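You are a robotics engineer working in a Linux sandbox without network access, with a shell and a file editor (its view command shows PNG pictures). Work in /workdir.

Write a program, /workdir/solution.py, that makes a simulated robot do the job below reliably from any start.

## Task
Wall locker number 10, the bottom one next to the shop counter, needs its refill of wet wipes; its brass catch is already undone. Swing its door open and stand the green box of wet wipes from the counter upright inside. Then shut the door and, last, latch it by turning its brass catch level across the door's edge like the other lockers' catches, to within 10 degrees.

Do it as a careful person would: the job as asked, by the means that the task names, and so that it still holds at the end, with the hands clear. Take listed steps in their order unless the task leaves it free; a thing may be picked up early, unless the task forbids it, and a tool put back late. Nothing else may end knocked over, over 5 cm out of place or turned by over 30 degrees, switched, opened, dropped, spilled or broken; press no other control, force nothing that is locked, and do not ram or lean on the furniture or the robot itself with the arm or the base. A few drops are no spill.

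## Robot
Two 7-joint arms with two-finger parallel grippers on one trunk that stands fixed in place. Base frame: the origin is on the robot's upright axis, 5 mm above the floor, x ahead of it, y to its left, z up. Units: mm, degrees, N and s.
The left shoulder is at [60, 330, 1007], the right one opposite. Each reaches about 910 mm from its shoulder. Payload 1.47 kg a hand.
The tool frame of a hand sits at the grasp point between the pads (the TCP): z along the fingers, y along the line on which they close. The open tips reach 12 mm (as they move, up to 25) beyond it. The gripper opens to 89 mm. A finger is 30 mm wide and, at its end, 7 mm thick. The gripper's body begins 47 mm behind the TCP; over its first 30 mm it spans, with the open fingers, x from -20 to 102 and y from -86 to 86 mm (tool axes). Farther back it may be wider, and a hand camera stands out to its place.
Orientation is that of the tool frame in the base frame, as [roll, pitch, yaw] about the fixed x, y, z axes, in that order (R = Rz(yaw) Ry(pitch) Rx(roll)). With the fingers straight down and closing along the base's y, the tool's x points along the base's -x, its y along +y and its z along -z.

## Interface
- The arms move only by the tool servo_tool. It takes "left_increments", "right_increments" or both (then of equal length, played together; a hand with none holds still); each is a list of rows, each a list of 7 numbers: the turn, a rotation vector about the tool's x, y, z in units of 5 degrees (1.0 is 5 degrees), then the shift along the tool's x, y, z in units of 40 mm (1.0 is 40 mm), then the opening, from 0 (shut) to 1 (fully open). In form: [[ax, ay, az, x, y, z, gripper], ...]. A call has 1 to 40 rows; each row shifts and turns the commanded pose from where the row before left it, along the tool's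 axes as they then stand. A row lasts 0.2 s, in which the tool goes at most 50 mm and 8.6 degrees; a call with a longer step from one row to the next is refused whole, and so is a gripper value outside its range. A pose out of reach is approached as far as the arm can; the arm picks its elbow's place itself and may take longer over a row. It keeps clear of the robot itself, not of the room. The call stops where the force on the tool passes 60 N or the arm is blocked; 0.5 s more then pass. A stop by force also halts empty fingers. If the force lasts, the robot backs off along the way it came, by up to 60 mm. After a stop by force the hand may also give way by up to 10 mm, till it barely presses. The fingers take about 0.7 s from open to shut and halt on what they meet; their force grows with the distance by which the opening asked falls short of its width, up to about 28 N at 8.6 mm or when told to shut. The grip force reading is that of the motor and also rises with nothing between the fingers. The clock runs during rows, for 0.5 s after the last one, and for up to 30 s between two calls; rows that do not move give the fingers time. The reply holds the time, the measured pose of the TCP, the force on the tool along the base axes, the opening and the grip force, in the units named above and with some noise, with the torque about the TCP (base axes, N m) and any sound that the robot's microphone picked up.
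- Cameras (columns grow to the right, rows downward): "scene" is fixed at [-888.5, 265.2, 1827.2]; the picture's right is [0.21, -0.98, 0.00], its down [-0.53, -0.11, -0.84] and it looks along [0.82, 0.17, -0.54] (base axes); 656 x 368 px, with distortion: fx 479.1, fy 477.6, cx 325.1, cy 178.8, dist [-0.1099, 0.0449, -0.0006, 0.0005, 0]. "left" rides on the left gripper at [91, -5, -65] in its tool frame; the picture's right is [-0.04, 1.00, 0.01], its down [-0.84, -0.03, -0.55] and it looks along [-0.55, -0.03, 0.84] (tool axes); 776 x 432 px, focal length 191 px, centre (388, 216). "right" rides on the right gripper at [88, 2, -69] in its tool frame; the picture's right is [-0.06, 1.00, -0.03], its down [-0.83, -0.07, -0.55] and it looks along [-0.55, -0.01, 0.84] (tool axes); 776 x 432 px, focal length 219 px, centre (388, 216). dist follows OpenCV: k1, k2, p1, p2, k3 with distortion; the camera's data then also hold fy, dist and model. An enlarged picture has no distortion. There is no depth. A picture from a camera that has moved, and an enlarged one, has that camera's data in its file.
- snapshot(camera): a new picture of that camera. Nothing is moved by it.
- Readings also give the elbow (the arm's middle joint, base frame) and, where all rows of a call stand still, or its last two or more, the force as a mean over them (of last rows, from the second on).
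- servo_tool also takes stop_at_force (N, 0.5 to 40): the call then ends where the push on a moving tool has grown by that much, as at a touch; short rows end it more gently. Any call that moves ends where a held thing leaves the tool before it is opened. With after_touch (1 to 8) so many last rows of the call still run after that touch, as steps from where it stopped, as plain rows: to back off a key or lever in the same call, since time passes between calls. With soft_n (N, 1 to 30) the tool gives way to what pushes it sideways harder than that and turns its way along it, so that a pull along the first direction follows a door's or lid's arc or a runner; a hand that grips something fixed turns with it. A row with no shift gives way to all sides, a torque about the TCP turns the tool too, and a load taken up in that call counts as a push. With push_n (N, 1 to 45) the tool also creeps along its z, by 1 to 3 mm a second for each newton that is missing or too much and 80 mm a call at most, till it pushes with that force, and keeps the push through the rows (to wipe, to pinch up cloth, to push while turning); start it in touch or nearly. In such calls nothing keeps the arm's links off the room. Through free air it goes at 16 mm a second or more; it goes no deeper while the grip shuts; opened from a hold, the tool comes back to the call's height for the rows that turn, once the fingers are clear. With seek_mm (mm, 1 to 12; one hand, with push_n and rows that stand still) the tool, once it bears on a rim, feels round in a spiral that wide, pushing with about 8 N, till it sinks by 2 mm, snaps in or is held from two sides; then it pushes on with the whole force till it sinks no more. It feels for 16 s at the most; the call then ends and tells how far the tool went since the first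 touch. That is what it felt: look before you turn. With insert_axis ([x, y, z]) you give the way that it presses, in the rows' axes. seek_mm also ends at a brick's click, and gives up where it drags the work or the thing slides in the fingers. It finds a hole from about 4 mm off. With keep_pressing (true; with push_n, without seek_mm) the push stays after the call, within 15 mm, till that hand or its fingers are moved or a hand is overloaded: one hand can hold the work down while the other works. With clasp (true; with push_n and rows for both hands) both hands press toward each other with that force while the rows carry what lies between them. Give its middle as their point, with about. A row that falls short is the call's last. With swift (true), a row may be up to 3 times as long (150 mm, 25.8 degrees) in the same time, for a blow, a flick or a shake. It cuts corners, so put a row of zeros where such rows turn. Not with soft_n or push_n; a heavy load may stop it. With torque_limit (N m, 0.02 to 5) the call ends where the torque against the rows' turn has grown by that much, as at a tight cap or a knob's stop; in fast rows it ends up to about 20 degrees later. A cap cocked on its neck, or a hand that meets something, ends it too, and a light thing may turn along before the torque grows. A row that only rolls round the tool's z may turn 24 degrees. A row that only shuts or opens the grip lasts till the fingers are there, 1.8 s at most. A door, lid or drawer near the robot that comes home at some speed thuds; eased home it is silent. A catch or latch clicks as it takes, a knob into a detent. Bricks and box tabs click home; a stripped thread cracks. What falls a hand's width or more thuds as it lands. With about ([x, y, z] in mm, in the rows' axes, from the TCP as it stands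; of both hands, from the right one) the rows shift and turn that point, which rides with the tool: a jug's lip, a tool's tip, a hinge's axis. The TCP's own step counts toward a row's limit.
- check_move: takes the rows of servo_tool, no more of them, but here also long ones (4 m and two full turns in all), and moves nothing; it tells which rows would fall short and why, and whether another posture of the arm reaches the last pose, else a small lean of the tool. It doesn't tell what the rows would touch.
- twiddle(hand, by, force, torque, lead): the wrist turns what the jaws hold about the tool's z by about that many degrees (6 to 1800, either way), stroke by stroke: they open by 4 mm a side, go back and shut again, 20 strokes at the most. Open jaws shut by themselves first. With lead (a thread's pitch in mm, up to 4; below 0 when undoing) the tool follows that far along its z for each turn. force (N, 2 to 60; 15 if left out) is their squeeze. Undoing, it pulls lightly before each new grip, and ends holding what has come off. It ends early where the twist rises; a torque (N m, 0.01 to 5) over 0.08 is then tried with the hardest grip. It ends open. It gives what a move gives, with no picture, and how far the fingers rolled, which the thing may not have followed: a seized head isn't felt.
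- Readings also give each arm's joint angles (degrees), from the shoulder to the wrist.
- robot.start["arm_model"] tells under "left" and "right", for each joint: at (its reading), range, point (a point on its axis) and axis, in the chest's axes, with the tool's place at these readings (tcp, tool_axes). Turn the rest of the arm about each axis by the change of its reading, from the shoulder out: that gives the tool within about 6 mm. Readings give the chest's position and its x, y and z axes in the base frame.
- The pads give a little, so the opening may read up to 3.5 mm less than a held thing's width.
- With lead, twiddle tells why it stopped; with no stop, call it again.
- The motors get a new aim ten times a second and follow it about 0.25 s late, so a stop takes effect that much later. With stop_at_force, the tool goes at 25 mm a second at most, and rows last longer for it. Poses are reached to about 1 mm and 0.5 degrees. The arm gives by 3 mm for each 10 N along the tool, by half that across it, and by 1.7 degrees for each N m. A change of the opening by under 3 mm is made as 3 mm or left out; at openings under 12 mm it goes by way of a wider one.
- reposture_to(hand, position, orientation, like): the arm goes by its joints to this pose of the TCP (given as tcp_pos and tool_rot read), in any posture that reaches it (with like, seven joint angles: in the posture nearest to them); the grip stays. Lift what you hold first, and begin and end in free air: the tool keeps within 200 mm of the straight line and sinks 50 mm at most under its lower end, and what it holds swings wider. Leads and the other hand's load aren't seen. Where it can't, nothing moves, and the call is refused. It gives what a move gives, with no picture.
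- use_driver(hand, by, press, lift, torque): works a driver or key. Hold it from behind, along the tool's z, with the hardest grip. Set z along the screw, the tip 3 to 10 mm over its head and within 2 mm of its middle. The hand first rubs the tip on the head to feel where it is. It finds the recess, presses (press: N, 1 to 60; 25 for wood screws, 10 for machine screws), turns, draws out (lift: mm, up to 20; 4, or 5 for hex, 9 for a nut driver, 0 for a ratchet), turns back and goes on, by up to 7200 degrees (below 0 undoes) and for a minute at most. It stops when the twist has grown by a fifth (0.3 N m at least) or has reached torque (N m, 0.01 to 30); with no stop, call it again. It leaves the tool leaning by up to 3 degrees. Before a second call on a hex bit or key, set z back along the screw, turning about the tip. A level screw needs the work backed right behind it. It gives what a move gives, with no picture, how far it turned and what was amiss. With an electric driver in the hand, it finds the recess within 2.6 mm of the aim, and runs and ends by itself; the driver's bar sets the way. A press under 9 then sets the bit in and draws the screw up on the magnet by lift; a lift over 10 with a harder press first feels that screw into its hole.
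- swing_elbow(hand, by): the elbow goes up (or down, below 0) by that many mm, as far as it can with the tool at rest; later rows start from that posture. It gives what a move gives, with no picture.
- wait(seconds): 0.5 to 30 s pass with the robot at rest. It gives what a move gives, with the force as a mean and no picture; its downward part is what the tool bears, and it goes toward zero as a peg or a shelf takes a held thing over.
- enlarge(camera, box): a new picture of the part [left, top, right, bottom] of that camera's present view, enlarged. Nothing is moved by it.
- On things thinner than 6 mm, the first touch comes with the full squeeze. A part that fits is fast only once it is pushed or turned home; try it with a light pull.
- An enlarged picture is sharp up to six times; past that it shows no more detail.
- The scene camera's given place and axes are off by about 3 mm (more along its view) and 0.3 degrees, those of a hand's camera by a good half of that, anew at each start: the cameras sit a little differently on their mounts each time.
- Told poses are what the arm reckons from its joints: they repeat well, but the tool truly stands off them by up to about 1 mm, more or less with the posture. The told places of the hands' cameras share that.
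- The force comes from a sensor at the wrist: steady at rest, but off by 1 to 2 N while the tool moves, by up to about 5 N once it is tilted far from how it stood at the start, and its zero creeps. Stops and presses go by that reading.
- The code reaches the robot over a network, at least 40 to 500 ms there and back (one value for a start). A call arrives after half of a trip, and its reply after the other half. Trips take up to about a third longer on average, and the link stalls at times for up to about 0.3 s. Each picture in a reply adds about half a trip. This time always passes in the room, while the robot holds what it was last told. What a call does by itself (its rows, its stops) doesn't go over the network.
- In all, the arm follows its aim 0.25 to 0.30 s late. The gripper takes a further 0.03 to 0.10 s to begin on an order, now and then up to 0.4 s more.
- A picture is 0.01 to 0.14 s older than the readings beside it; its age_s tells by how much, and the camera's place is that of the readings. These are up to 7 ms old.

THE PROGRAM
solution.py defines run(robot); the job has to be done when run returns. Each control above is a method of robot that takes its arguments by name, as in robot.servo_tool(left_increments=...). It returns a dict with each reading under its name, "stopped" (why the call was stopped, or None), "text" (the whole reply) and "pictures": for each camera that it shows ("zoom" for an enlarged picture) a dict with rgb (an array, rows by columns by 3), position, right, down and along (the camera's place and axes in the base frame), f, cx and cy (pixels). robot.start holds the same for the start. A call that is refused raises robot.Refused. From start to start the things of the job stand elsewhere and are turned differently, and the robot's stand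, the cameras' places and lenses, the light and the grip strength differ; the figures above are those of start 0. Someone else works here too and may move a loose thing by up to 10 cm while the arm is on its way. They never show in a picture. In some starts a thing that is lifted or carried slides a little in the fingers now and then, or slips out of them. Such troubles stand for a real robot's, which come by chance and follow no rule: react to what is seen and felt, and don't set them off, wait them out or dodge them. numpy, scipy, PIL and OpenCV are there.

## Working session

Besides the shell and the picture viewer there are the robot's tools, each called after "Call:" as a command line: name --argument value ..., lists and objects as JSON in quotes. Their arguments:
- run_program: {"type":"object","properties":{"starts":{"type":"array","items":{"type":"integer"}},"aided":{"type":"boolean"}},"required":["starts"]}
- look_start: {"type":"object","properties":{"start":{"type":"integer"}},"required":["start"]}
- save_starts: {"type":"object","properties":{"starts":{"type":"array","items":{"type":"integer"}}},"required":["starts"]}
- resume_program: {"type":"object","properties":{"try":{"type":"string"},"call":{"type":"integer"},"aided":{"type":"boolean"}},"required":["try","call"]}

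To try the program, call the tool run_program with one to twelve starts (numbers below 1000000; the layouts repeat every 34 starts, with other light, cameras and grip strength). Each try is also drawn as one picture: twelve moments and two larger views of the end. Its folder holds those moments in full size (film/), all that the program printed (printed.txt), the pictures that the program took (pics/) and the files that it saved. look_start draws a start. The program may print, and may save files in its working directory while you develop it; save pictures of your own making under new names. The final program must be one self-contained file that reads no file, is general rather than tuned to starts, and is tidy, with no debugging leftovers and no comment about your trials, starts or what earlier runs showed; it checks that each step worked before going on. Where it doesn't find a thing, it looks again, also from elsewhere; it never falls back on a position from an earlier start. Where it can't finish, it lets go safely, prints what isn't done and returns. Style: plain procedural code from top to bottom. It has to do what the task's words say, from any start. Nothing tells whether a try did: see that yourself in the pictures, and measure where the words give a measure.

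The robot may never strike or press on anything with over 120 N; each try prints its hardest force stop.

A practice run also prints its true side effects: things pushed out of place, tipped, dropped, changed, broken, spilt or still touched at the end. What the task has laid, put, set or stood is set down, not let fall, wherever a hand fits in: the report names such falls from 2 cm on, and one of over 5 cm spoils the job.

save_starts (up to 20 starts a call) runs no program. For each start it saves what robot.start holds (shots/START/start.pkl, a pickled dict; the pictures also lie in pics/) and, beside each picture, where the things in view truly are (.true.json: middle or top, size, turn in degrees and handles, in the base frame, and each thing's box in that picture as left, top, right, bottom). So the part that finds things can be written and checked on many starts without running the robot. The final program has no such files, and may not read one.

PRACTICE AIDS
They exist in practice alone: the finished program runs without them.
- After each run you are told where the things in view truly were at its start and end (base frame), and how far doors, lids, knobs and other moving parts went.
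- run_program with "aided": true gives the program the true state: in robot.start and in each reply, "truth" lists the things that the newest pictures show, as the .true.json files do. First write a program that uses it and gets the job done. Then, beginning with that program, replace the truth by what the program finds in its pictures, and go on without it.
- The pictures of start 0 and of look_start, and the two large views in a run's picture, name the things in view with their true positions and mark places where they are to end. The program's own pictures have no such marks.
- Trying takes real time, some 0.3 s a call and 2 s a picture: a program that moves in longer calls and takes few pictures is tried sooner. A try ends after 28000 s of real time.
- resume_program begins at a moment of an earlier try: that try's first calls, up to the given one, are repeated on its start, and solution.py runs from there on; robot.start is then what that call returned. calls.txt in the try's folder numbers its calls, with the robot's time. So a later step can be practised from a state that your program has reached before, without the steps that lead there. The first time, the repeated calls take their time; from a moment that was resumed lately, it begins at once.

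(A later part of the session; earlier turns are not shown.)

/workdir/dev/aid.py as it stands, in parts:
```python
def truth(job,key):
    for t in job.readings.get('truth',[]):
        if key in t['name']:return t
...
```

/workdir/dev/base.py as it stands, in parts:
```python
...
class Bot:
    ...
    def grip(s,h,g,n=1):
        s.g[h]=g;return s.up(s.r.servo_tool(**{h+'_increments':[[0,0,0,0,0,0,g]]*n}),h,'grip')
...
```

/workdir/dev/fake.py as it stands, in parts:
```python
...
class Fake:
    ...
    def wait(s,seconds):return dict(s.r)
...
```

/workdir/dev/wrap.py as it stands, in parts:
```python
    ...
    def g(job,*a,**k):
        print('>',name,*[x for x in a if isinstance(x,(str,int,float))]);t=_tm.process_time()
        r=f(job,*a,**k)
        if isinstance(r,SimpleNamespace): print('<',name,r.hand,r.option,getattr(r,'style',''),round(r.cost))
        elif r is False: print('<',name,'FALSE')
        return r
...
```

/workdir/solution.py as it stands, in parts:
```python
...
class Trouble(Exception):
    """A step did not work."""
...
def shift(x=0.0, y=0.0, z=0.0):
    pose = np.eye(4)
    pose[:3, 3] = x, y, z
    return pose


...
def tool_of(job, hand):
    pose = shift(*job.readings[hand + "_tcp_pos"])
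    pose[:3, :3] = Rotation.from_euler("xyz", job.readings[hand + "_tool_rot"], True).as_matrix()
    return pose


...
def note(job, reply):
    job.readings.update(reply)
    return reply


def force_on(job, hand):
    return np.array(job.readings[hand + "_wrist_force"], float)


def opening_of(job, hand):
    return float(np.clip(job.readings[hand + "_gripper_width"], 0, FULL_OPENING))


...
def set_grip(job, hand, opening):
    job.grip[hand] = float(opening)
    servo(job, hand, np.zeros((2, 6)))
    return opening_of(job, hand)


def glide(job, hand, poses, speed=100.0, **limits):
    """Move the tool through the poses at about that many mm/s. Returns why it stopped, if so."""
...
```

```bash
cd /workdir && cat src/h_door.py src/i_main.py dev/aid.py dev/spy.py dev/wrap.py dev/fake.py dev/fk.sh
```

```text
# ---------------------------------------------------------------- door and catch

KNOB_OPENING, CATCH_OPENING = 50.0, 35.0


def free_hands(job):
    return [hand for hand in HANDS if hand != job.holder]


def door_path(job, goal, roll, first_tilt, last_tilt):
    """Come to the knob, swing the door to the goal and draw back. The knob pivots in the pads."""
    swing = [door_pose(job, angle) @ shift(*KNOB) @ LEVEL_TOOL @ turn("z", roll) @ turn("y", tilt)
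             @ shift(z=-16) for angle, tilt in np.linspace((job.door, first_tilt),
                                                           (goal, last_tilt), 9)]
    return [swing[0] @ shift(z=-60), swing[0] @ shift(z=-25), *swing,
            swing[-1] @ shift(z=-25), swing[-1] @ shift(z=-50)]


def door_stages(job, goal):
    angles = np.pad(np.linspace(job.door, goal, 9), 2, "edge")
    return [(obstacles(job, door=angle, box=not job.holder), hand_balls(KNOB_OPENING))
            for angle in angles]


def plan_swing(job, goal):
    styles = list(itertools.product(range(0, 360, 30), *[(-25, 0, 25, 50)] * 2))
    options = [(door_path(job, goal, roll, first, last),
                0.4 * abs(last - first) + 0.1 * (abs(first) + abs(last)))
               for roll, first, last in styles]
    strokes = [s for hand in free_hands(job)
               for s in plan_strokes(job, hand, options, door_stages(job, goal))]
    for stroke in strokes:
        stroke.style = styles[stroke.option]
    return strokes


def swing_door(job, goal, strokes):
    stroke = line_up(job, strokes, "the door's knob", KNOB_OPENING)
    hand = stroke.hand
    sight_locker(job, hand)
    path = door_path(job, goal, *stroke.style)
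    if (np.linalg.norm((path[2] - stroke.poses[2])[:3, 3]) > 25
            or not can_follow(job, hand, path, door_stages(job, goal))):
        return
    if not glide(job, hand, path[:3], stop_at_force=8) and 15 < set_grip(job, hand, 0) < 28:
        stopped = glide(job, hand, path[3:10], speed=50) or glide(job, hand, path[10:11], speed=20)
        if goal == 0 and not stopped:
            glide(job, hand, [shift(*6 * job.site[:3, 0]) @ path[10]], speed=5, stop_at_force=8)
        job.door = goal
    set_grip(job, hand, KNOB_OPENING)
    glide(job, hand, [tool_of(job, hand) @ shift(z=-50)], speed=60)
    sight_locker(job, hand)


def catch_path(job, flip, tilt):
    """Come to the catch's fin, turn it level and draw back."""
    twist = [job.site @ shift(*CATCH) @ turn("x", angle - 90) @ shift(-16) @ LEVEL_TOOL
             @ turn("z", flip) @ turn("y", tilt) @ shift(z=-19)
             for angle in np.linspace(job.catch, 0, 7)]
    return [twist[0] @ shift(z=-55), *twist, twist[-1] @ shift(z=-55)]


def turn_catch(job):
    styles = list(itertools.product((0, 180), (-20, 0, 20, 40)))
    options = [(catch_path(job, *style), 0.5 * abs(style[1])) for style in styles]
    stages = [(obstacles(job, catch=False), hand_balls(CATCH_OPENING))] * 9
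    strokes = [s for hand in HANDS for s in plan_strokes(job, hand, options, stages, tries=80)]
    stroke = line_up(job, strokes, "the catch", CATCH_OPENING)
    hand = stroke.hand
    sight_locker(job, hand)
    path = catch_path(job, *styles[stroke.option])
    if job.door > 1.5 or not can_follow(job, hand, path, stages):
        return
    if not glide(job, hand, path[:2], stop_at_force=8) and 3 < set_grip(job, hand, 0) < 12:
        if not glide(job, hand, path[2:-1], speed=50):
            job.catch = 0
    set_grip(job, hand, CATCH_OPENING)
    glide(job, hand, [tool_of(job, hand) @ shift(z=-55)], speed=60)
    sight_locker(job, hand)


# ---------------------------------------------------------------- the job

def next_step(job):
    """Do what the state of the job calls for. False once nothing is left to do."""
    if job.stowed:
        if job.door > 1.5:
            swing_door(job, 0, plan_swing(job, 0))
        elif abs(job.catch) > 5:
            turn_catch(job)
        else:
            return False
    elif not job.holder:
        pick_up_box(job)
    elif job.door < DOOR_OPEN - 6:
        strokes = plan_swing(job, DOOR_OPEN)
        if strokes:
            swing_door(job, DOOR_OPEN, strokes)
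        else:
            hand_over(job)
    else:
        strokes = plan_placing(job, job.holder, np.linalg.inv(job.box))
        if strokes:
            place_box(job, strokes)
        else:
            hand_over(job)
    return True


def run(robot):
    job = SimpleNamespace(
        robot=robot, readings=dict(robot.start), random=np.random.default_rng(0),
        arms={hand: build_arm(robot.start, hand) for hand in HANDS},
        grip={hand: FULL_OPENING for hand in HANDS}, parking={},
        site=None, door=0.0, catch=90.0, box=None, box_size=None, holder=None, stowed=False)
    find_lockers(job)
    job.parking = {hand: plan_parking(job, hand) for hand in HANDS}
    for _ in range(16):
        try:
            if not next_step(job):
                print("Done")
                return
        except Slipped as trouble:
            print(trouble)
        except Trouble as trouble:
            print(trouble)
            break
    print("Not done")
def truth(job,key):
    for t in job.readings.get('truth',[]):
        if key in t['name']:return t
def find_lockers(job):
    job.site=true_site(job.readings['truth']);JOB[0]=job;np.save('site.npy',job.site)
def find_box(job):
    for c in ('scene',*HANDS):
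        note(job,job.robot.snapshot(camera=c));B=truth(job,'wipes')
        if B:
            job.box=shift(*B['centre'])@turn('z',B['yaw']);job.box_size=np.array(B['size']);print('BOX',B)
            if B['tilt']>5:raise Trouble('fallen')
            return
    raise Trouble('no box')
def sight_box(job,hand):
    note(job,job.robot.snapshot(camera=hand));B=truth(job,'wipes')
    if not B:return False
    old=box_pose(job);oy=np.degrees(np.arctan2(old[1,0],old[0,0]));dy=(B['yaw']-oy+90)%180-90
    print('SIGHT',B,'delta',B['centre']-old[:3,3],round(dy,1),'own tilt',np.degrees(np.arccos(min(1,old[2,2]))).round(1))
    new=shift(*B['centre'])@turn('z',dy)@shift(*-old[:3,3])@old
    job.box=np.linalg.inv(tool_of(job,job.holder))@new if job.holder else new
    return True
def sight_locker(job,hand):
    note(job,job.robot.snapshot(camera=hand))
    t=truth(job,'ten door');job.door=t['now'] if t else job.door
    t=truth(job,'ten catch');job.catch=t['now'] if t else job.catch
def box_is_stowed(job,hand):
    sight_box(job,hand);print('STOWED',moved(np.linalg.inv(job.site),job.box[:3,3]));return True


# ======== development only ========
import pickle as _pk, time as _tm
np.set_printoptions(precision=1,suppress=True,linewidth=220)
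def true_site(truth):
    T={t['name']:t for t in truth}
    o=np.array(T['locker ten door']['pivot']);P=[];Q=[]
    off={'ten':(0,0),'eleven':(1,0),'twelve':(2,0),'seven':(0,1),'eight':(1,1),'nine':(2,1),'four':(0,2),'five':(1,2)}
    for n,(i,j) in off.items():
        t=T.get(f'locker {n} door')
        if t and abs(t['now'])<.2:
            for k,l in (('pivot',(0,0)),('centre',(5.5,-133.))):
                P.append(t[k][:2]);Q.append((l[0],l[1]-290*i))
            P.append(t['handles'][0][:2]);Q.append((-20.6,-228.2-290*i))
        elif t: P.append(t['pivot'][:2]);Q.append((0,-290*i))
        t=T.get(f'locker {n} catch')
        if t: P.append(t['pivot'][:2]);Q.append((-0.7,-277.2-290*i))
    P=np.array(P);Q=np.array(Q);p=P-P.mean(0);q=Q-Q.mean(0)
    S=turn('z',np.degrees(np.arctan2((q[:,0]*p[:,1]-q[:,1]*p[:,0]).sum(),(p*q).sum())))
    o[:2]=P.mean(0)-S[:2,:2]@Q.mean(0);S[:3,3]=o
    return S
JOB=[None]
class Spy:
    def __init__(s,robot):
        s.robot=robot;s.start=robot.start;s.Refused=robot.Refused;s.n=0;s.last={k:v for k,v in robot.start.items() if k!='pictures'}
        _pk.dump(dict(robot.start),open('c000.pkl','wb'))
    def __getattr__(s,name):
        def call(**k):
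            s.n+=1
            try: r=getattr(s.robot,name)(**k)
            except s.Refused as e:
                print(f'  #{s.n} {name} REFUSED {e}',{a:np.array(b) for a,b in k.items() if 'incr' not in a});raise
            s.last.update({a:b for a,b in r.items() if a!='pictures'})
            job=JOB[0];S=np.linalg.inv(job.site) if job is not None and job.site is not None else np.eye(4)
            h=k.get('hand') or ('left' if 'left_increments' in k else 'right' if 'right_increments' in k else None)
            if r.get('pictures'):
                _pk.dump(dict(s.last,pictures=r['pictures'],args=k,state={a:getattr(job,a,None) for a in 'site door catch box box_size holder stowed'.split()}),open(f'c{s.n:03d}.pkl','wb'));print(f'  #{s.n} {name} {k}')
            elif h and h+'_tcp_pos' in r:
                ex=[l for l in r['text'].split('\n') if not l.startswith(('left_','right_','t:','chest')) and 'joints allow' not in l]
                tr=' '.join(f"{t['name'][11:]}={t['now']}" for t in r.get('truth',[]) if ' ten ' in t['name'])
                q=np.array(r[h+'_joint angles'])
                dv=f"dev {np.abs(q-k['like']).max():.0f}" if 'like' in k else f"n{len(k.get(h+'_increments',[]))}"
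                print(f"  #{s.n} {name[:5]} {h[0]} t{r['t']:.0f} {dv} p{moved(S,r[h+'_tcp_pos'])} q{q.round().astype(int)} F{S[:3,:3]@r[h+'_wrist_force']} T{(100*S[:3,:3]@r[h+'_torque']).round().astype(int)} w{r[h+'_gripper_width']}/{r[h+'_grip_force']} {tr}",*( [r['stopped']] if r['stopped'] else []),*ex)
            return r
        return call
def _trace(name):
    f=globals()[name]
    def g(job,*a,**k):
        print('>',name,*[x for x in a if isinstance(x,(str,int,float))]);t=_tm.process_time()
        r=f(job,*a,**k)
        if isinstance(r,SimpleNamespace): print('<',name,r.hand,r.option,getattr(r,'style',''),round(r.cost))
        elif r is False: print('<',name,'FALSE')
        return r
    globals()[name]=g
for _n in 'pick_up_box hand_over place_box swing_door turn_catch line_up travel approach_box can_follow close_on_box'.split():_trace(_n)
_run=run
def run(robot):
    import sys,io
    out=sys.stdout;sys.stdout=buf=io.StringIO()
    try:_run(Spy(robot))
    finally:
        sys.stdout=out;open('log.txt','w').write(buf.getvalue())
        L=buf.getvalue().split('\n')
        print(' | '.join(l[:60] for l in L if l and not l.startswith(('  #','> travel','> line_up','> can_f','> approach','> close','SIGHT','BOX'))))
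import sys,time,glob;sys.path[:0]=['/workdir','/workdir/dev']
import util
exec(''.join(open(f).read() for f in sorted(glob.glob('/workdir/src/*.py'))))
np.set_printoptions(precision=1,suppress=True,linewidth=220)
class Fake:
    class Refused(Exception):pass
    def __init__(s,n):
        s.start,s.T=util.load(n);s.r={k:v for k,v in s.start.items() if k!='pictures'};s.arms={h:build_arm(s.start,h) for h in HANDS};s.hops=0;s.sh=0;s.job=None
        for h in HANDS:s.set(h,np.array(s.r[h+'_joint angles']))
    def set(s,h,q):
        T=tool_at(s.arms[h],q);s.r.update({h+'_joint angles':q,h+'_tcp_pos':T[:3,3],h+'_tool_rot':Rotation.from_matrix(T[:3,:3]).as_euler('xyz',True),'stopped':None,'text':''})
    def reposture_to(s,hand,position,orientation,like):
        s.hops+=1;s.set(hand,np.array(like));return dict(s.r)
    def wait(s,seconds):return dict(s.r)
    def servo_tool(s,**k):
        h='left' if 'left_increments' in k else 'right';q=np.array(s.r[h+'_joint angles']);T=tool_at(s.arms[h],q)
        for row in k[h+'_increments']:
            D=shift(*np.array(row[3:6])*40);D[:3,:3]=Rotation.from_rotvec(np.radians(row[:3])*5).as_matrix();T=T@D
            q=reach(s.arms[h],q[None],T[None],10)[0][0]
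        s.set(h,q);w=row[6]*89
        if w==0:
            w=s.r[h+'_gripper_width']
            w={89:s.job.box_size[1],50:22,35:6}.get(round(w),w)
        s.r[h+'_gripper_width']=w
        if k.get('stop_at_force')==3:s.r['stopped']='touch'
        return dict(s.r)
MOVE=[None]
def find_lockers(job):
    o,R,a=util.frame(job.robot.T);job.site=shift(*o)@turn('z',a);job.robot.job=job
def find_box(job):
    if job.box is not None:return
    B=job.robot.T['wet wipes box'];job.box=shift(*B['centre'])@turn('z',B['yaw']);job.box_size=sz=np.array(B['size'])
    rng=MOVE[0]
    while rng:
        a=rng.uniform(0,6.28);m=shift(*rng.uniform(40,100)*np.array([np.cos(a),np.sin(a)]))@np.linalg.inv(job.site)@job.box@turn('z',rng.uniform(-15,15));c=moved(m,corners(-sz/2,sz/2))
        if c[:,1].min()<115 or c[:,1].max()>(275 if c[:,0].max()>-215 else 360) or c[:,0].min()<-330: continue
        job.box=job.site@m;break
def sight_box(job,hand):return True
def sight_locker(job,hand,*a):return True
def box_is_stowed(job,hand):return True
LOG=[]
def _trace(name):
    f=globals()[name]
    def g(job,*a,**k):
        r=f(job,*a,**k)
        if isinstance(r,SimpleNamespace): LOG.append(f"{a[1].split()[-1]}:{r.hand[0]}{round(r.cost)}{getattr(r,'style','')}".replace(' ',''))
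        elif r is False: LOG.append('!'+name)
        elif name=='hand_over':
            g=np.linalg.inv(job.box);LOG.append(f'HO{round(np.degrees(np.arcsin(-g[2,2])))}{"du"[int(g[2,0]>0)]}')
        elif name=='hop':job.robot.sh+=not elbow_is_up(a[1])
        return r
    globals()[name]=g
for _n in 'hand_over line_up travel follow_route can_follow hop'.split():_trace(_n)
_pt=plan_travel
def plan_travel(job,hand,goal,blocks,on_tool,**k):
    r=_pt(job,hand,goal,blocks,on_tool,**k)
    if r is None:
        E=np.array([joints_of(job,hand),goal]);o=joints_of(job,other(hand));import inspect
        m=f"\n   {inspect.stack()[3].function} {hand[0]} {E[0].round()} {E[1].round()} gaps {clearance(job,hand,E,blocks,on_tool,o)} noroom {clearance(job,hand,E,[],on_tool,o)} other {o.round()}\n"
        if sum(chr(10) in x for x in LOG)<2:LOG.append(' '.join(m.replace('. ',' ').split(' ')))
    return r
if __name__=='__main__':
    import builtins;P=print
    print=lambda *a:LOG.append(' '.join(map(str,a)))
    if len(sys.argv)>2:MOVE[0]=np.random.default_rng(int(sys.argv[2]))
    for n in eval(sys.argv[1]):
        r=Fake(n);t=time.time();LOG.clear();run(r);P(n,*[k+('*%d'%c if c>1 else '') for k,g in itertools.groupby(LOG) for c in [len(list(g))]],f'hops {r.hops}+{r.sh} {time.time()-t:.0f}s',flush=True)
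export OMP_NUM_THREADS=1; python dev/fake.py "range(0,17)" $1 > /tmp/a.txt 2>&1 & python dev/fake.py "range(17,34)" $1 >/tmp/b.txt 2>&1; wait; cat /tmp/a.txt /tmp/b.txt | sed 's/  */ /g' | cut -c1-260
```

```bash
cd /workdir && cat dev/e6.py && ls runs && grep -n -A28 'close_on_box' runs/012_start8/log.txt | cut -c1-230 | head -60; cat util.py
```

```text
def close_on_box(job,hand,box):
    T=job.box_size[1];print('T',T,(np.linalg.inv(box)@tool_of(job,hand))[:3].round(2).tolist())
    for d in np.arange(14,-10,-1.):
        if T+d>84: continue
        set_grip(job,hand,89);set_grip(job,hand,T+d);r=job.readings;a=(r[hand+'_gripper_width'],r[hand+'_grip_force'],'crack' in r['text'])
        note(job,job.robot.wait(seconds=1));print(T+d,*a,r[hand+'_gripper_width'],r[hand+'_grip_force'],'crack' in r['text'])
    raise Trouble('end')
002_start1
005_start3
006_start4
007_start13
008_start13
009_start13
010_start13
011_start3
011_start4
011_start8
012_start3
012_start8
27:> close_on_box right
28-T 67.0 [[0.5, 0.23, 0.84, -26.46], [-0.0, -0.96, 0.27, 1.8], [0.87, -0.14, -0.48, 38.2]]
29-  #15 servo r t23 n2 p[-146.3  224.7  -59.2] q[ 48  72 -81  81  14  50  81] F[-1.5 -0.5  0.5] T[-1 -9  0] w88.9/0.0 door=0.0 catch=90.0
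30-  #16 servo r t24 n2 p[-146.3  224.7  -59.3] q[ 48  72 -81  81  14  50  81] F[-1.4 -0.2 -0.1] T[  0 -11  -2] w80.7/0.1 door=0.0 catch=90.0
31-81.0 80.7 0.1 False 80.7 0.0 False
32-  #18 servo r t27 n2 p[-146.3  224.7  -59.3] q[ 48  72 -81  81  14  50  81] F[-1.2 -0.1 -0.2] T[  0 -11  -2] w88.9/0.2 door=0.0 catch=90.0
33-  #19 servo r t29 n2 p[-146.2  224.6  -59.2] q[ 48  72 -81  81  14  50  81] F[-1.1 -0.3 -0.1] T[ -2 -10  -4] w80.0/0.5 door=0.0 catch=90.0
34-80.0 80.0 0.5 False 80.0 0.3 False
35-  #21 servo r t32 n2 p[-146.2  224.6  -59.3] q[ 48  72 -81  81  14  50  81] F[-1.2 -0.1 -0.1] T[-1 -9 -3] w88.9/0.0 door=0.0 catch=90.0
36-  #22 servo r t33 n2 p[-146.3  224.6  -59.2] q[ 48  72 -81  81  14  50  81] F[-1.3 -0.1  0.1] T[ -5 -10  -6] w79.6/1.5 door=0.0 catch=90.0
37-79.0 79.6 1.5 False 79.6 1.5 False
38-  #24 servo r t36 n2 p[-146.2  224.5  -59.2] q[ 48  72 -81  81  14  50  81] F[-1.2  0.  -0.2] T[ -1 -12  -4] w88.9/0.1 door=0.0 catch=90.0
39-  #25 servo r t37 n2 p[-146.3  224.6  -59.2] q[ 48  72 -81  81  14  50  80] F[-1.6  0.3  0. ] T[ -8 -14  -5] w78.8/2.6 door=0.0 catch=90.0
40-78.0 78.8 2.6 False 78.8 2.6 False
41-  #27 servo r t40 n2 p[-146.3  225.4  -59. ] q[ 48  72 -81  80  14  50  81] F[-1.1  0.  -0.4] T[ -1 -13  -4] w88.9/0.0 door=0.0 catch=90.0
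42-  #28 servo r t41 n2 p[-146.7  225.4  -58.6] q[ 48  72 -81  80  14  50  80] F[-1.7  0.1  0.6] T[-13 -16  -7] w78.0/3.1 door=0.0 catch=90.0
43-77.0 78.0 3.1 False 78.0 3.7 False
44-  #30 servo r t44 n2 p[-146.5  224.9  -59.6] q[ 48  72 -81  80  14  50  81] F[-1.   0.1 -0.1] T[-2 -8 -4] w88.9/0.1 door=0.0 catch=90.0
45-  #31 servo r t46 n2 p[-146.8  224.9  -59.2] q[ 48  72 -81  80  14  50  81] F[-1.4  0.4  0.9] T[-14 -10  -9] w77.2/3.4 door=0.0 catch=90.0
46-76.0 77.2 3.4 False 77.2 3.1 False
47-  #33 servo r t48 n2 p[-145.8  224.8  -59.2] q[ 48  72 -81  80  14  50  81] F[-0.8  0.3 -0.1] T[-2 -8 -5] w88.9/0.1 door=0.0 catch=90.0
48-  #34 servo r t50 n2 p[-146.1  224.8  -58.8] q[ 48  72 -81  80  14  50  81] F[-1.3  0.1  1.1] T[-13  -9  -7] w76.4/3.8 door=0.0 catch=90.0
49-75.0 76.4 3.8 False 76.4 3.6 False
50-  #36 servo r t53 n2 p[-145.9  224.7  -59.8] q[ 48  72 -81  80  14  50  81] F[-0.9  0.3 -0.2] T[-3 -9 -6] w88.9/0.0 door=0.0 catch=90.0
51-  #37 servo r t54 n2 p[-146.3  225.   -59.4] q[ 47  72 -81  80  14  50  81] F[-1.   0.2  0.4] T[-12 -13  -8] w75.3/3.7 door=0.0 catch=90.0
52-74.0 75.3 3.7 False 75.3 3.5 False
53-  #39 servo r t57 n2 p[-146.3  224.8  -59.3] q[ 48  72 -81  81  14  50  81] F[-1.1  0.1 -0.4] T[ -1 -13  -5] w88.9/0.0 door=0.0 catch=90.0
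54-  #40 servo r t58 n2 p[-146.8  224.7  -58.5] q[ 48  72 -81  80  14  50  80] F[-1.9  0.3  1.1] T[-13 -17 -10] w74.5/4.0 door=0.0 catch=90.0
55-73.0 74.5 4.0 False 74.5 4.2 False
import pickle, json, glob, numpy as np
def load(s):
    d=pickle.load(open(f'shots/{s}/start.pkl','rb'))
    T={}
    for f in glob.glob(f'shots/{s}/pics/*.true.json'):
        for t in json.load(open(f))['things']:
            T.setdefault(t['name'],t)
    return d,T
def frame(T):
    """locker frame: origin = door ten's hinge foot; X into wall, Y left"""
    D=T['locker ten door']; o=np.array(D['pivot'])
    P=[];Q=[]
    off={'ten':(0,0),'eleven':(1,0),'twelve':(2,0),'seven':(0,1),'eight':(1,1),'nine':(2,1),'four':(0,2),'five':(1,2)}
    for n,(i,j) in off.items():
        t=T.get(f'locker {n} door')
        if t and abs(t['now'])<.2:
            for k,l in (('pivot',(0,0)),('centre',(5.7,-133.))):
                P.append(t[k][:2]);Q.append((l[0],l[1]-290*i))
            P.append(t['handles'][0][:2]);Q.append((-20.7,-228.5-290*i))
        t=T.get(f'locker {n} catch')
        if t: P.append(t['pivot'][:2]);Q.append((-0.5,-277.2-290*i))
    P=np.array(P);Q=np.array(Q);p=P-P.mean(0);q=Q-Q.mean(0)
    a=np.arctan2((q[:,0]*p[:,1]-q[:,1]*p[:,0]).sum(),(p*q).sum())
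    R=np.array([[np.cos(a),-np.sin(a),0],[np.sin(a),np.cos(a),0],[0,0,1]])
    o[:2]=P.mean(0)-R[:2,:2]@Q.mean(0)
    return o,R,np.degrees(a)
import cv2
def project(c,P):
    d=P-c['position'];z=d@c['along'];zz=np.where(z>1,z,1);x=d@c['right']/zz;y=d@c['down']/zz
    if c.get('dist') is not None:
        k1,k2,p1,p2,k3=c['dist'];r=np.minimum(x*x+y*y,2.5);s=1+k1*r+k2*r*r+k3*r**3
        x,y=x*s+2*p1*x*y+p2*(r+2*x*x),y*s+p1*(r+2*y*y)+2*p2*x*y
    u=np.stack([c['cx']+c['f']*x,c['cy']+c.get('fy',c['f'])*y],-1)
    u[z<=1]=-1e4
    return u
def rect(c,o,R,org,eu,ev,W,H,s=1.,grid=50,off=-.5):
    u,v=np.meshgrid(np.arange(int(W*s))/s,np.arange(int(H*s))/s)
    org,eu,ev=map(lambda a:np.array(a,float),(org,eu,ev))
    P=org+u[...,None]*eu+v[...,None]*ev
    m=(project(c,o+P@R.T)+off).astype(np.float32)
    im=cv2.remap(np.ascontiguousarray(c['rgb']),m[...,0],m[...,1],cv2.INTER_CUBIC)
    if grid:
        a=org@np.abs(eu);b=org@np.abs(ev)
        for g in range(0,int(W),grid):
            im[::4,int(g*s)]=(255,0,0);cv2.putText(im,'%d'%(a+g*eu.sum()),(int(g*s)+1,10),0,.33,(255,255,0))
        for g in range(0,int(H),grid):
            im[int(g*s),::4]=(255,0,0);cv2.putText(im,'%d'%(b+g*ev.sum()),(1,int(g*s)-1),0,.33,(255,255,0))
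    return im
def tile(ims,nc,f):
    h=max(i.shape[0] for i in ims);w=max(i.shape[1] for i in ims)
    S=np.zeros((h*((len(ims)+nc-1)//nc),w*nc,3),np.uint8)
    for k,i in enumerate(ims):S[k//nc*h:k//nc*h+i.shape[0],k%nc*w:k%nc*w+i.shape[1]]=i
    cv2.imwrite(f,S[...,::-1])
```

```bash
cd /workdir && grep -E '^[0-9]+\.[0-9] ' runs/012_start8/log.txt | paste -sd'|' ; grep -E '^[0-9]+\.[0-9] ' runs/012_start3/log.txt | paste -sd'|'; grep -B1 -A3 -i 'crack' runs/011_start4/log.txt | cut -c1-250; ls runs/011_start4; 
```

```text
81.0 80.7 0.1 False 80.7 0.0 False|80.0 80.0 0.5 False 80.0 0.3 False|79.0 79.6 1.5 False 79.6 1.5 False|78.0 78.8 2.6 False 78.8 2.6 False|77.0 78.0 3.1 False 78.0 3.7 False|76.0 77.2 3.4 False 77.2 3.1 False|75.0 76.4 3.8 False 76.4 3.6 False|74.0 75.3 3.7 False 75.3 3.5 False|73.0 74.5 4.0 False 74.5 4.2 False|72.0 74.1 4.6 False 74.1 5.1 False|71.0 72.9 5.4 False 72.9 5.1 False|70.0 72.2 6.3 False 72.2 6.4 False|69.0 71.4 5.8 False 71.4 6.0 False|68.0 71.0 6.5 False 70.6 7.3 False|67.0 69.8 7.7 False 69.8 7.6 False|66.0 69.0 8.6 False 68.2 7.1 False|65.0 68.6 9.3 False 68.2 9.5 False|64.0 67.9 12.4 False 67.9 12.4 False|63.0 67.9 12.6 False 67.5 13.1 False|62.0 65.9 13.1 False 65.9 13.7 False|61.0 65.5 12.8 False 65.5 12.8 False|60.0 64.7 12.7 False 64.7 13.9 False|59.0 63.6 13.6 False 63.6 13.8 False|58.0 62.8 14.0 True 62.8 14.3 False
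84.0 84.0 0.0 False 84.0 0.1 False|83.0 82.7 0.0 False 82.7 0.1 False|82.0 81.9 0.1 False 81.9 0.0 False|81.0 80.9 0.1 False 80.9 0.0 False|80.0 80.1 0.1 False 80.1 0.2 False|79.0 78.8 0.0 False 78.8 0.1 False|78.0 78.0 0.1 False 78.0 0.0 False|77.0 76.7 0.0 False 76.7 0.1 False|76.0 75.9 0.0 False 75.9 0.0 False|75.0 74.9 0.1 False 74.9 0.1 False|74.0 74.1 0.0 False 74.1 0.0 False|73.0 72.8 0.1 False 73.3 0.3 False|72.0 72.0 1.0 False 72.0 0.8 False|71.0 71.2 1.0 False 71.2 0.8 False|70.0 69.9 0.5 False 70.5 0.7 False|69.0 69.9 1.8 False 69.9 1.8 False|68.0 69.7 4.2 False 69.7 4.7 False|67.0 69.7 6.6 False 69.7 6.4 False|66.0 69.7 9.4 False 69.7 9.2 False|65.0 69.7 12.1 False 69.7 12.1 False|64.0 69.7 14.5 False 69.7 14.0 False|63.0 69.2 19.0 False 69.2 18.8 False|62.0 69.2 23.4 False 69.2 23.8 False|61.0 69.2 19.3 False 69.2 19.5 False
> close_on_box right
  #35 servo r t61 n2 p[-349.5 -207.4  188.2] q[-15 -34  20 129  82  87  83] F[ 5.   0.7 -0.5] T[  0 -13  16] w57.3/21.6 door=0.0 catch=90.0 heard: crack
  #36 servo r t63 n2 p[-348.9 -207.3  188.9] q[-15 -34  20 129  82  87  83] F[-0.4  0.4 -0.3] T[1 1 0] w88.9/0.0 door=0.0 catch=90.0
< close_on_box FALSE
  #37 servo r t65 n6 p[-283.1 -277.5  226.1] q[-18 -32   7 124  72 101  85] F[-0.1  0.6 -0.4] T[1 3 4] w88.9/0.1 door=0.0 catch=90.0
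c000.pkl
c001.pkl
c004.pkl
c006.pkl
c008.pkl
c010.pkl
c012.pkl
c031.pkl
c033.pkl
c056.pkl
c058.pkl
c077.pkl
c079.pkl
c099.pkl
c101.pkl
c122.pkl
c124.pkl
c145.pkl
c147.pkl
calls.txt
film
film.png
log.txt
pics
printed.txt
site.npy
solution.py
```

```bash
cd /workdir && cat > dev/e7.py <<'EOF'
def sq(job,hand,short):
    width=opening_of(job,hand);L=[]
    while width>job.box_size[1]-10:
        if job.grip[hand]-(width-short)<3: set_grip(job,hand,min(job.grip[hand]+3.2,89))
        before,width=width,set_grip(job,hand,width-short);L.append(f"{job.grip[hand]:.1f}:{width}/{job.readings[hand+'_grip_force']}")
        if before-width<0.4:break
    print('  #SQ',*L)
def close_on_box(job,hand,box):
    T=job.box_size[1];g=np.linalg.inv(box)@tool_of(job,hand);print('T',job.box_size,g[:3,3],g[:3,2].round(2).tolist());r=job.readings
    for short in (3.2,2.2,1.4):
        sq(job,hand,short);t0=tool_of(job,hand);note(job,job.robot.wait(seconds=.5));f0=force_on(job,hand)
        glide(job,hand,[shift(z=30)@t0],speed=60);note(job,job.robot.wait(seconds=8));f1=force_on(job,hand);a=(r[hand+'_gripper_width'],r[hand+'_grip_force'])
        note(job,job.robot.snapshot(camera=hand));B=truth(job,'wipes');print('LIFT',short,*a,'W',(f0-f1)[2].round(1),'tilt',B['tilt'],'dz',round(B['centre'][2]-box[2,3],1))
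        glide(job,hand,[shift(z=-3)@t0],speed=20,stop_at_force=3);set_grip(job,hand,min(89,job.grip[hand]+6))
    for d in range(4,20,3):
        set_grip(job,hand,T-d);print(d,r[hand+'_gripper_width'],r[hand+'_grip_force'],'CRACK'*('crack' in r['text']))
        if 'crack' in r['text']:break
    raise Trouble('end')
EOF
cat src/*.py dev/spy.py dev/aid.py dev/e7.py dev/wrap.py > solution.py
```

```text
(no output)
```

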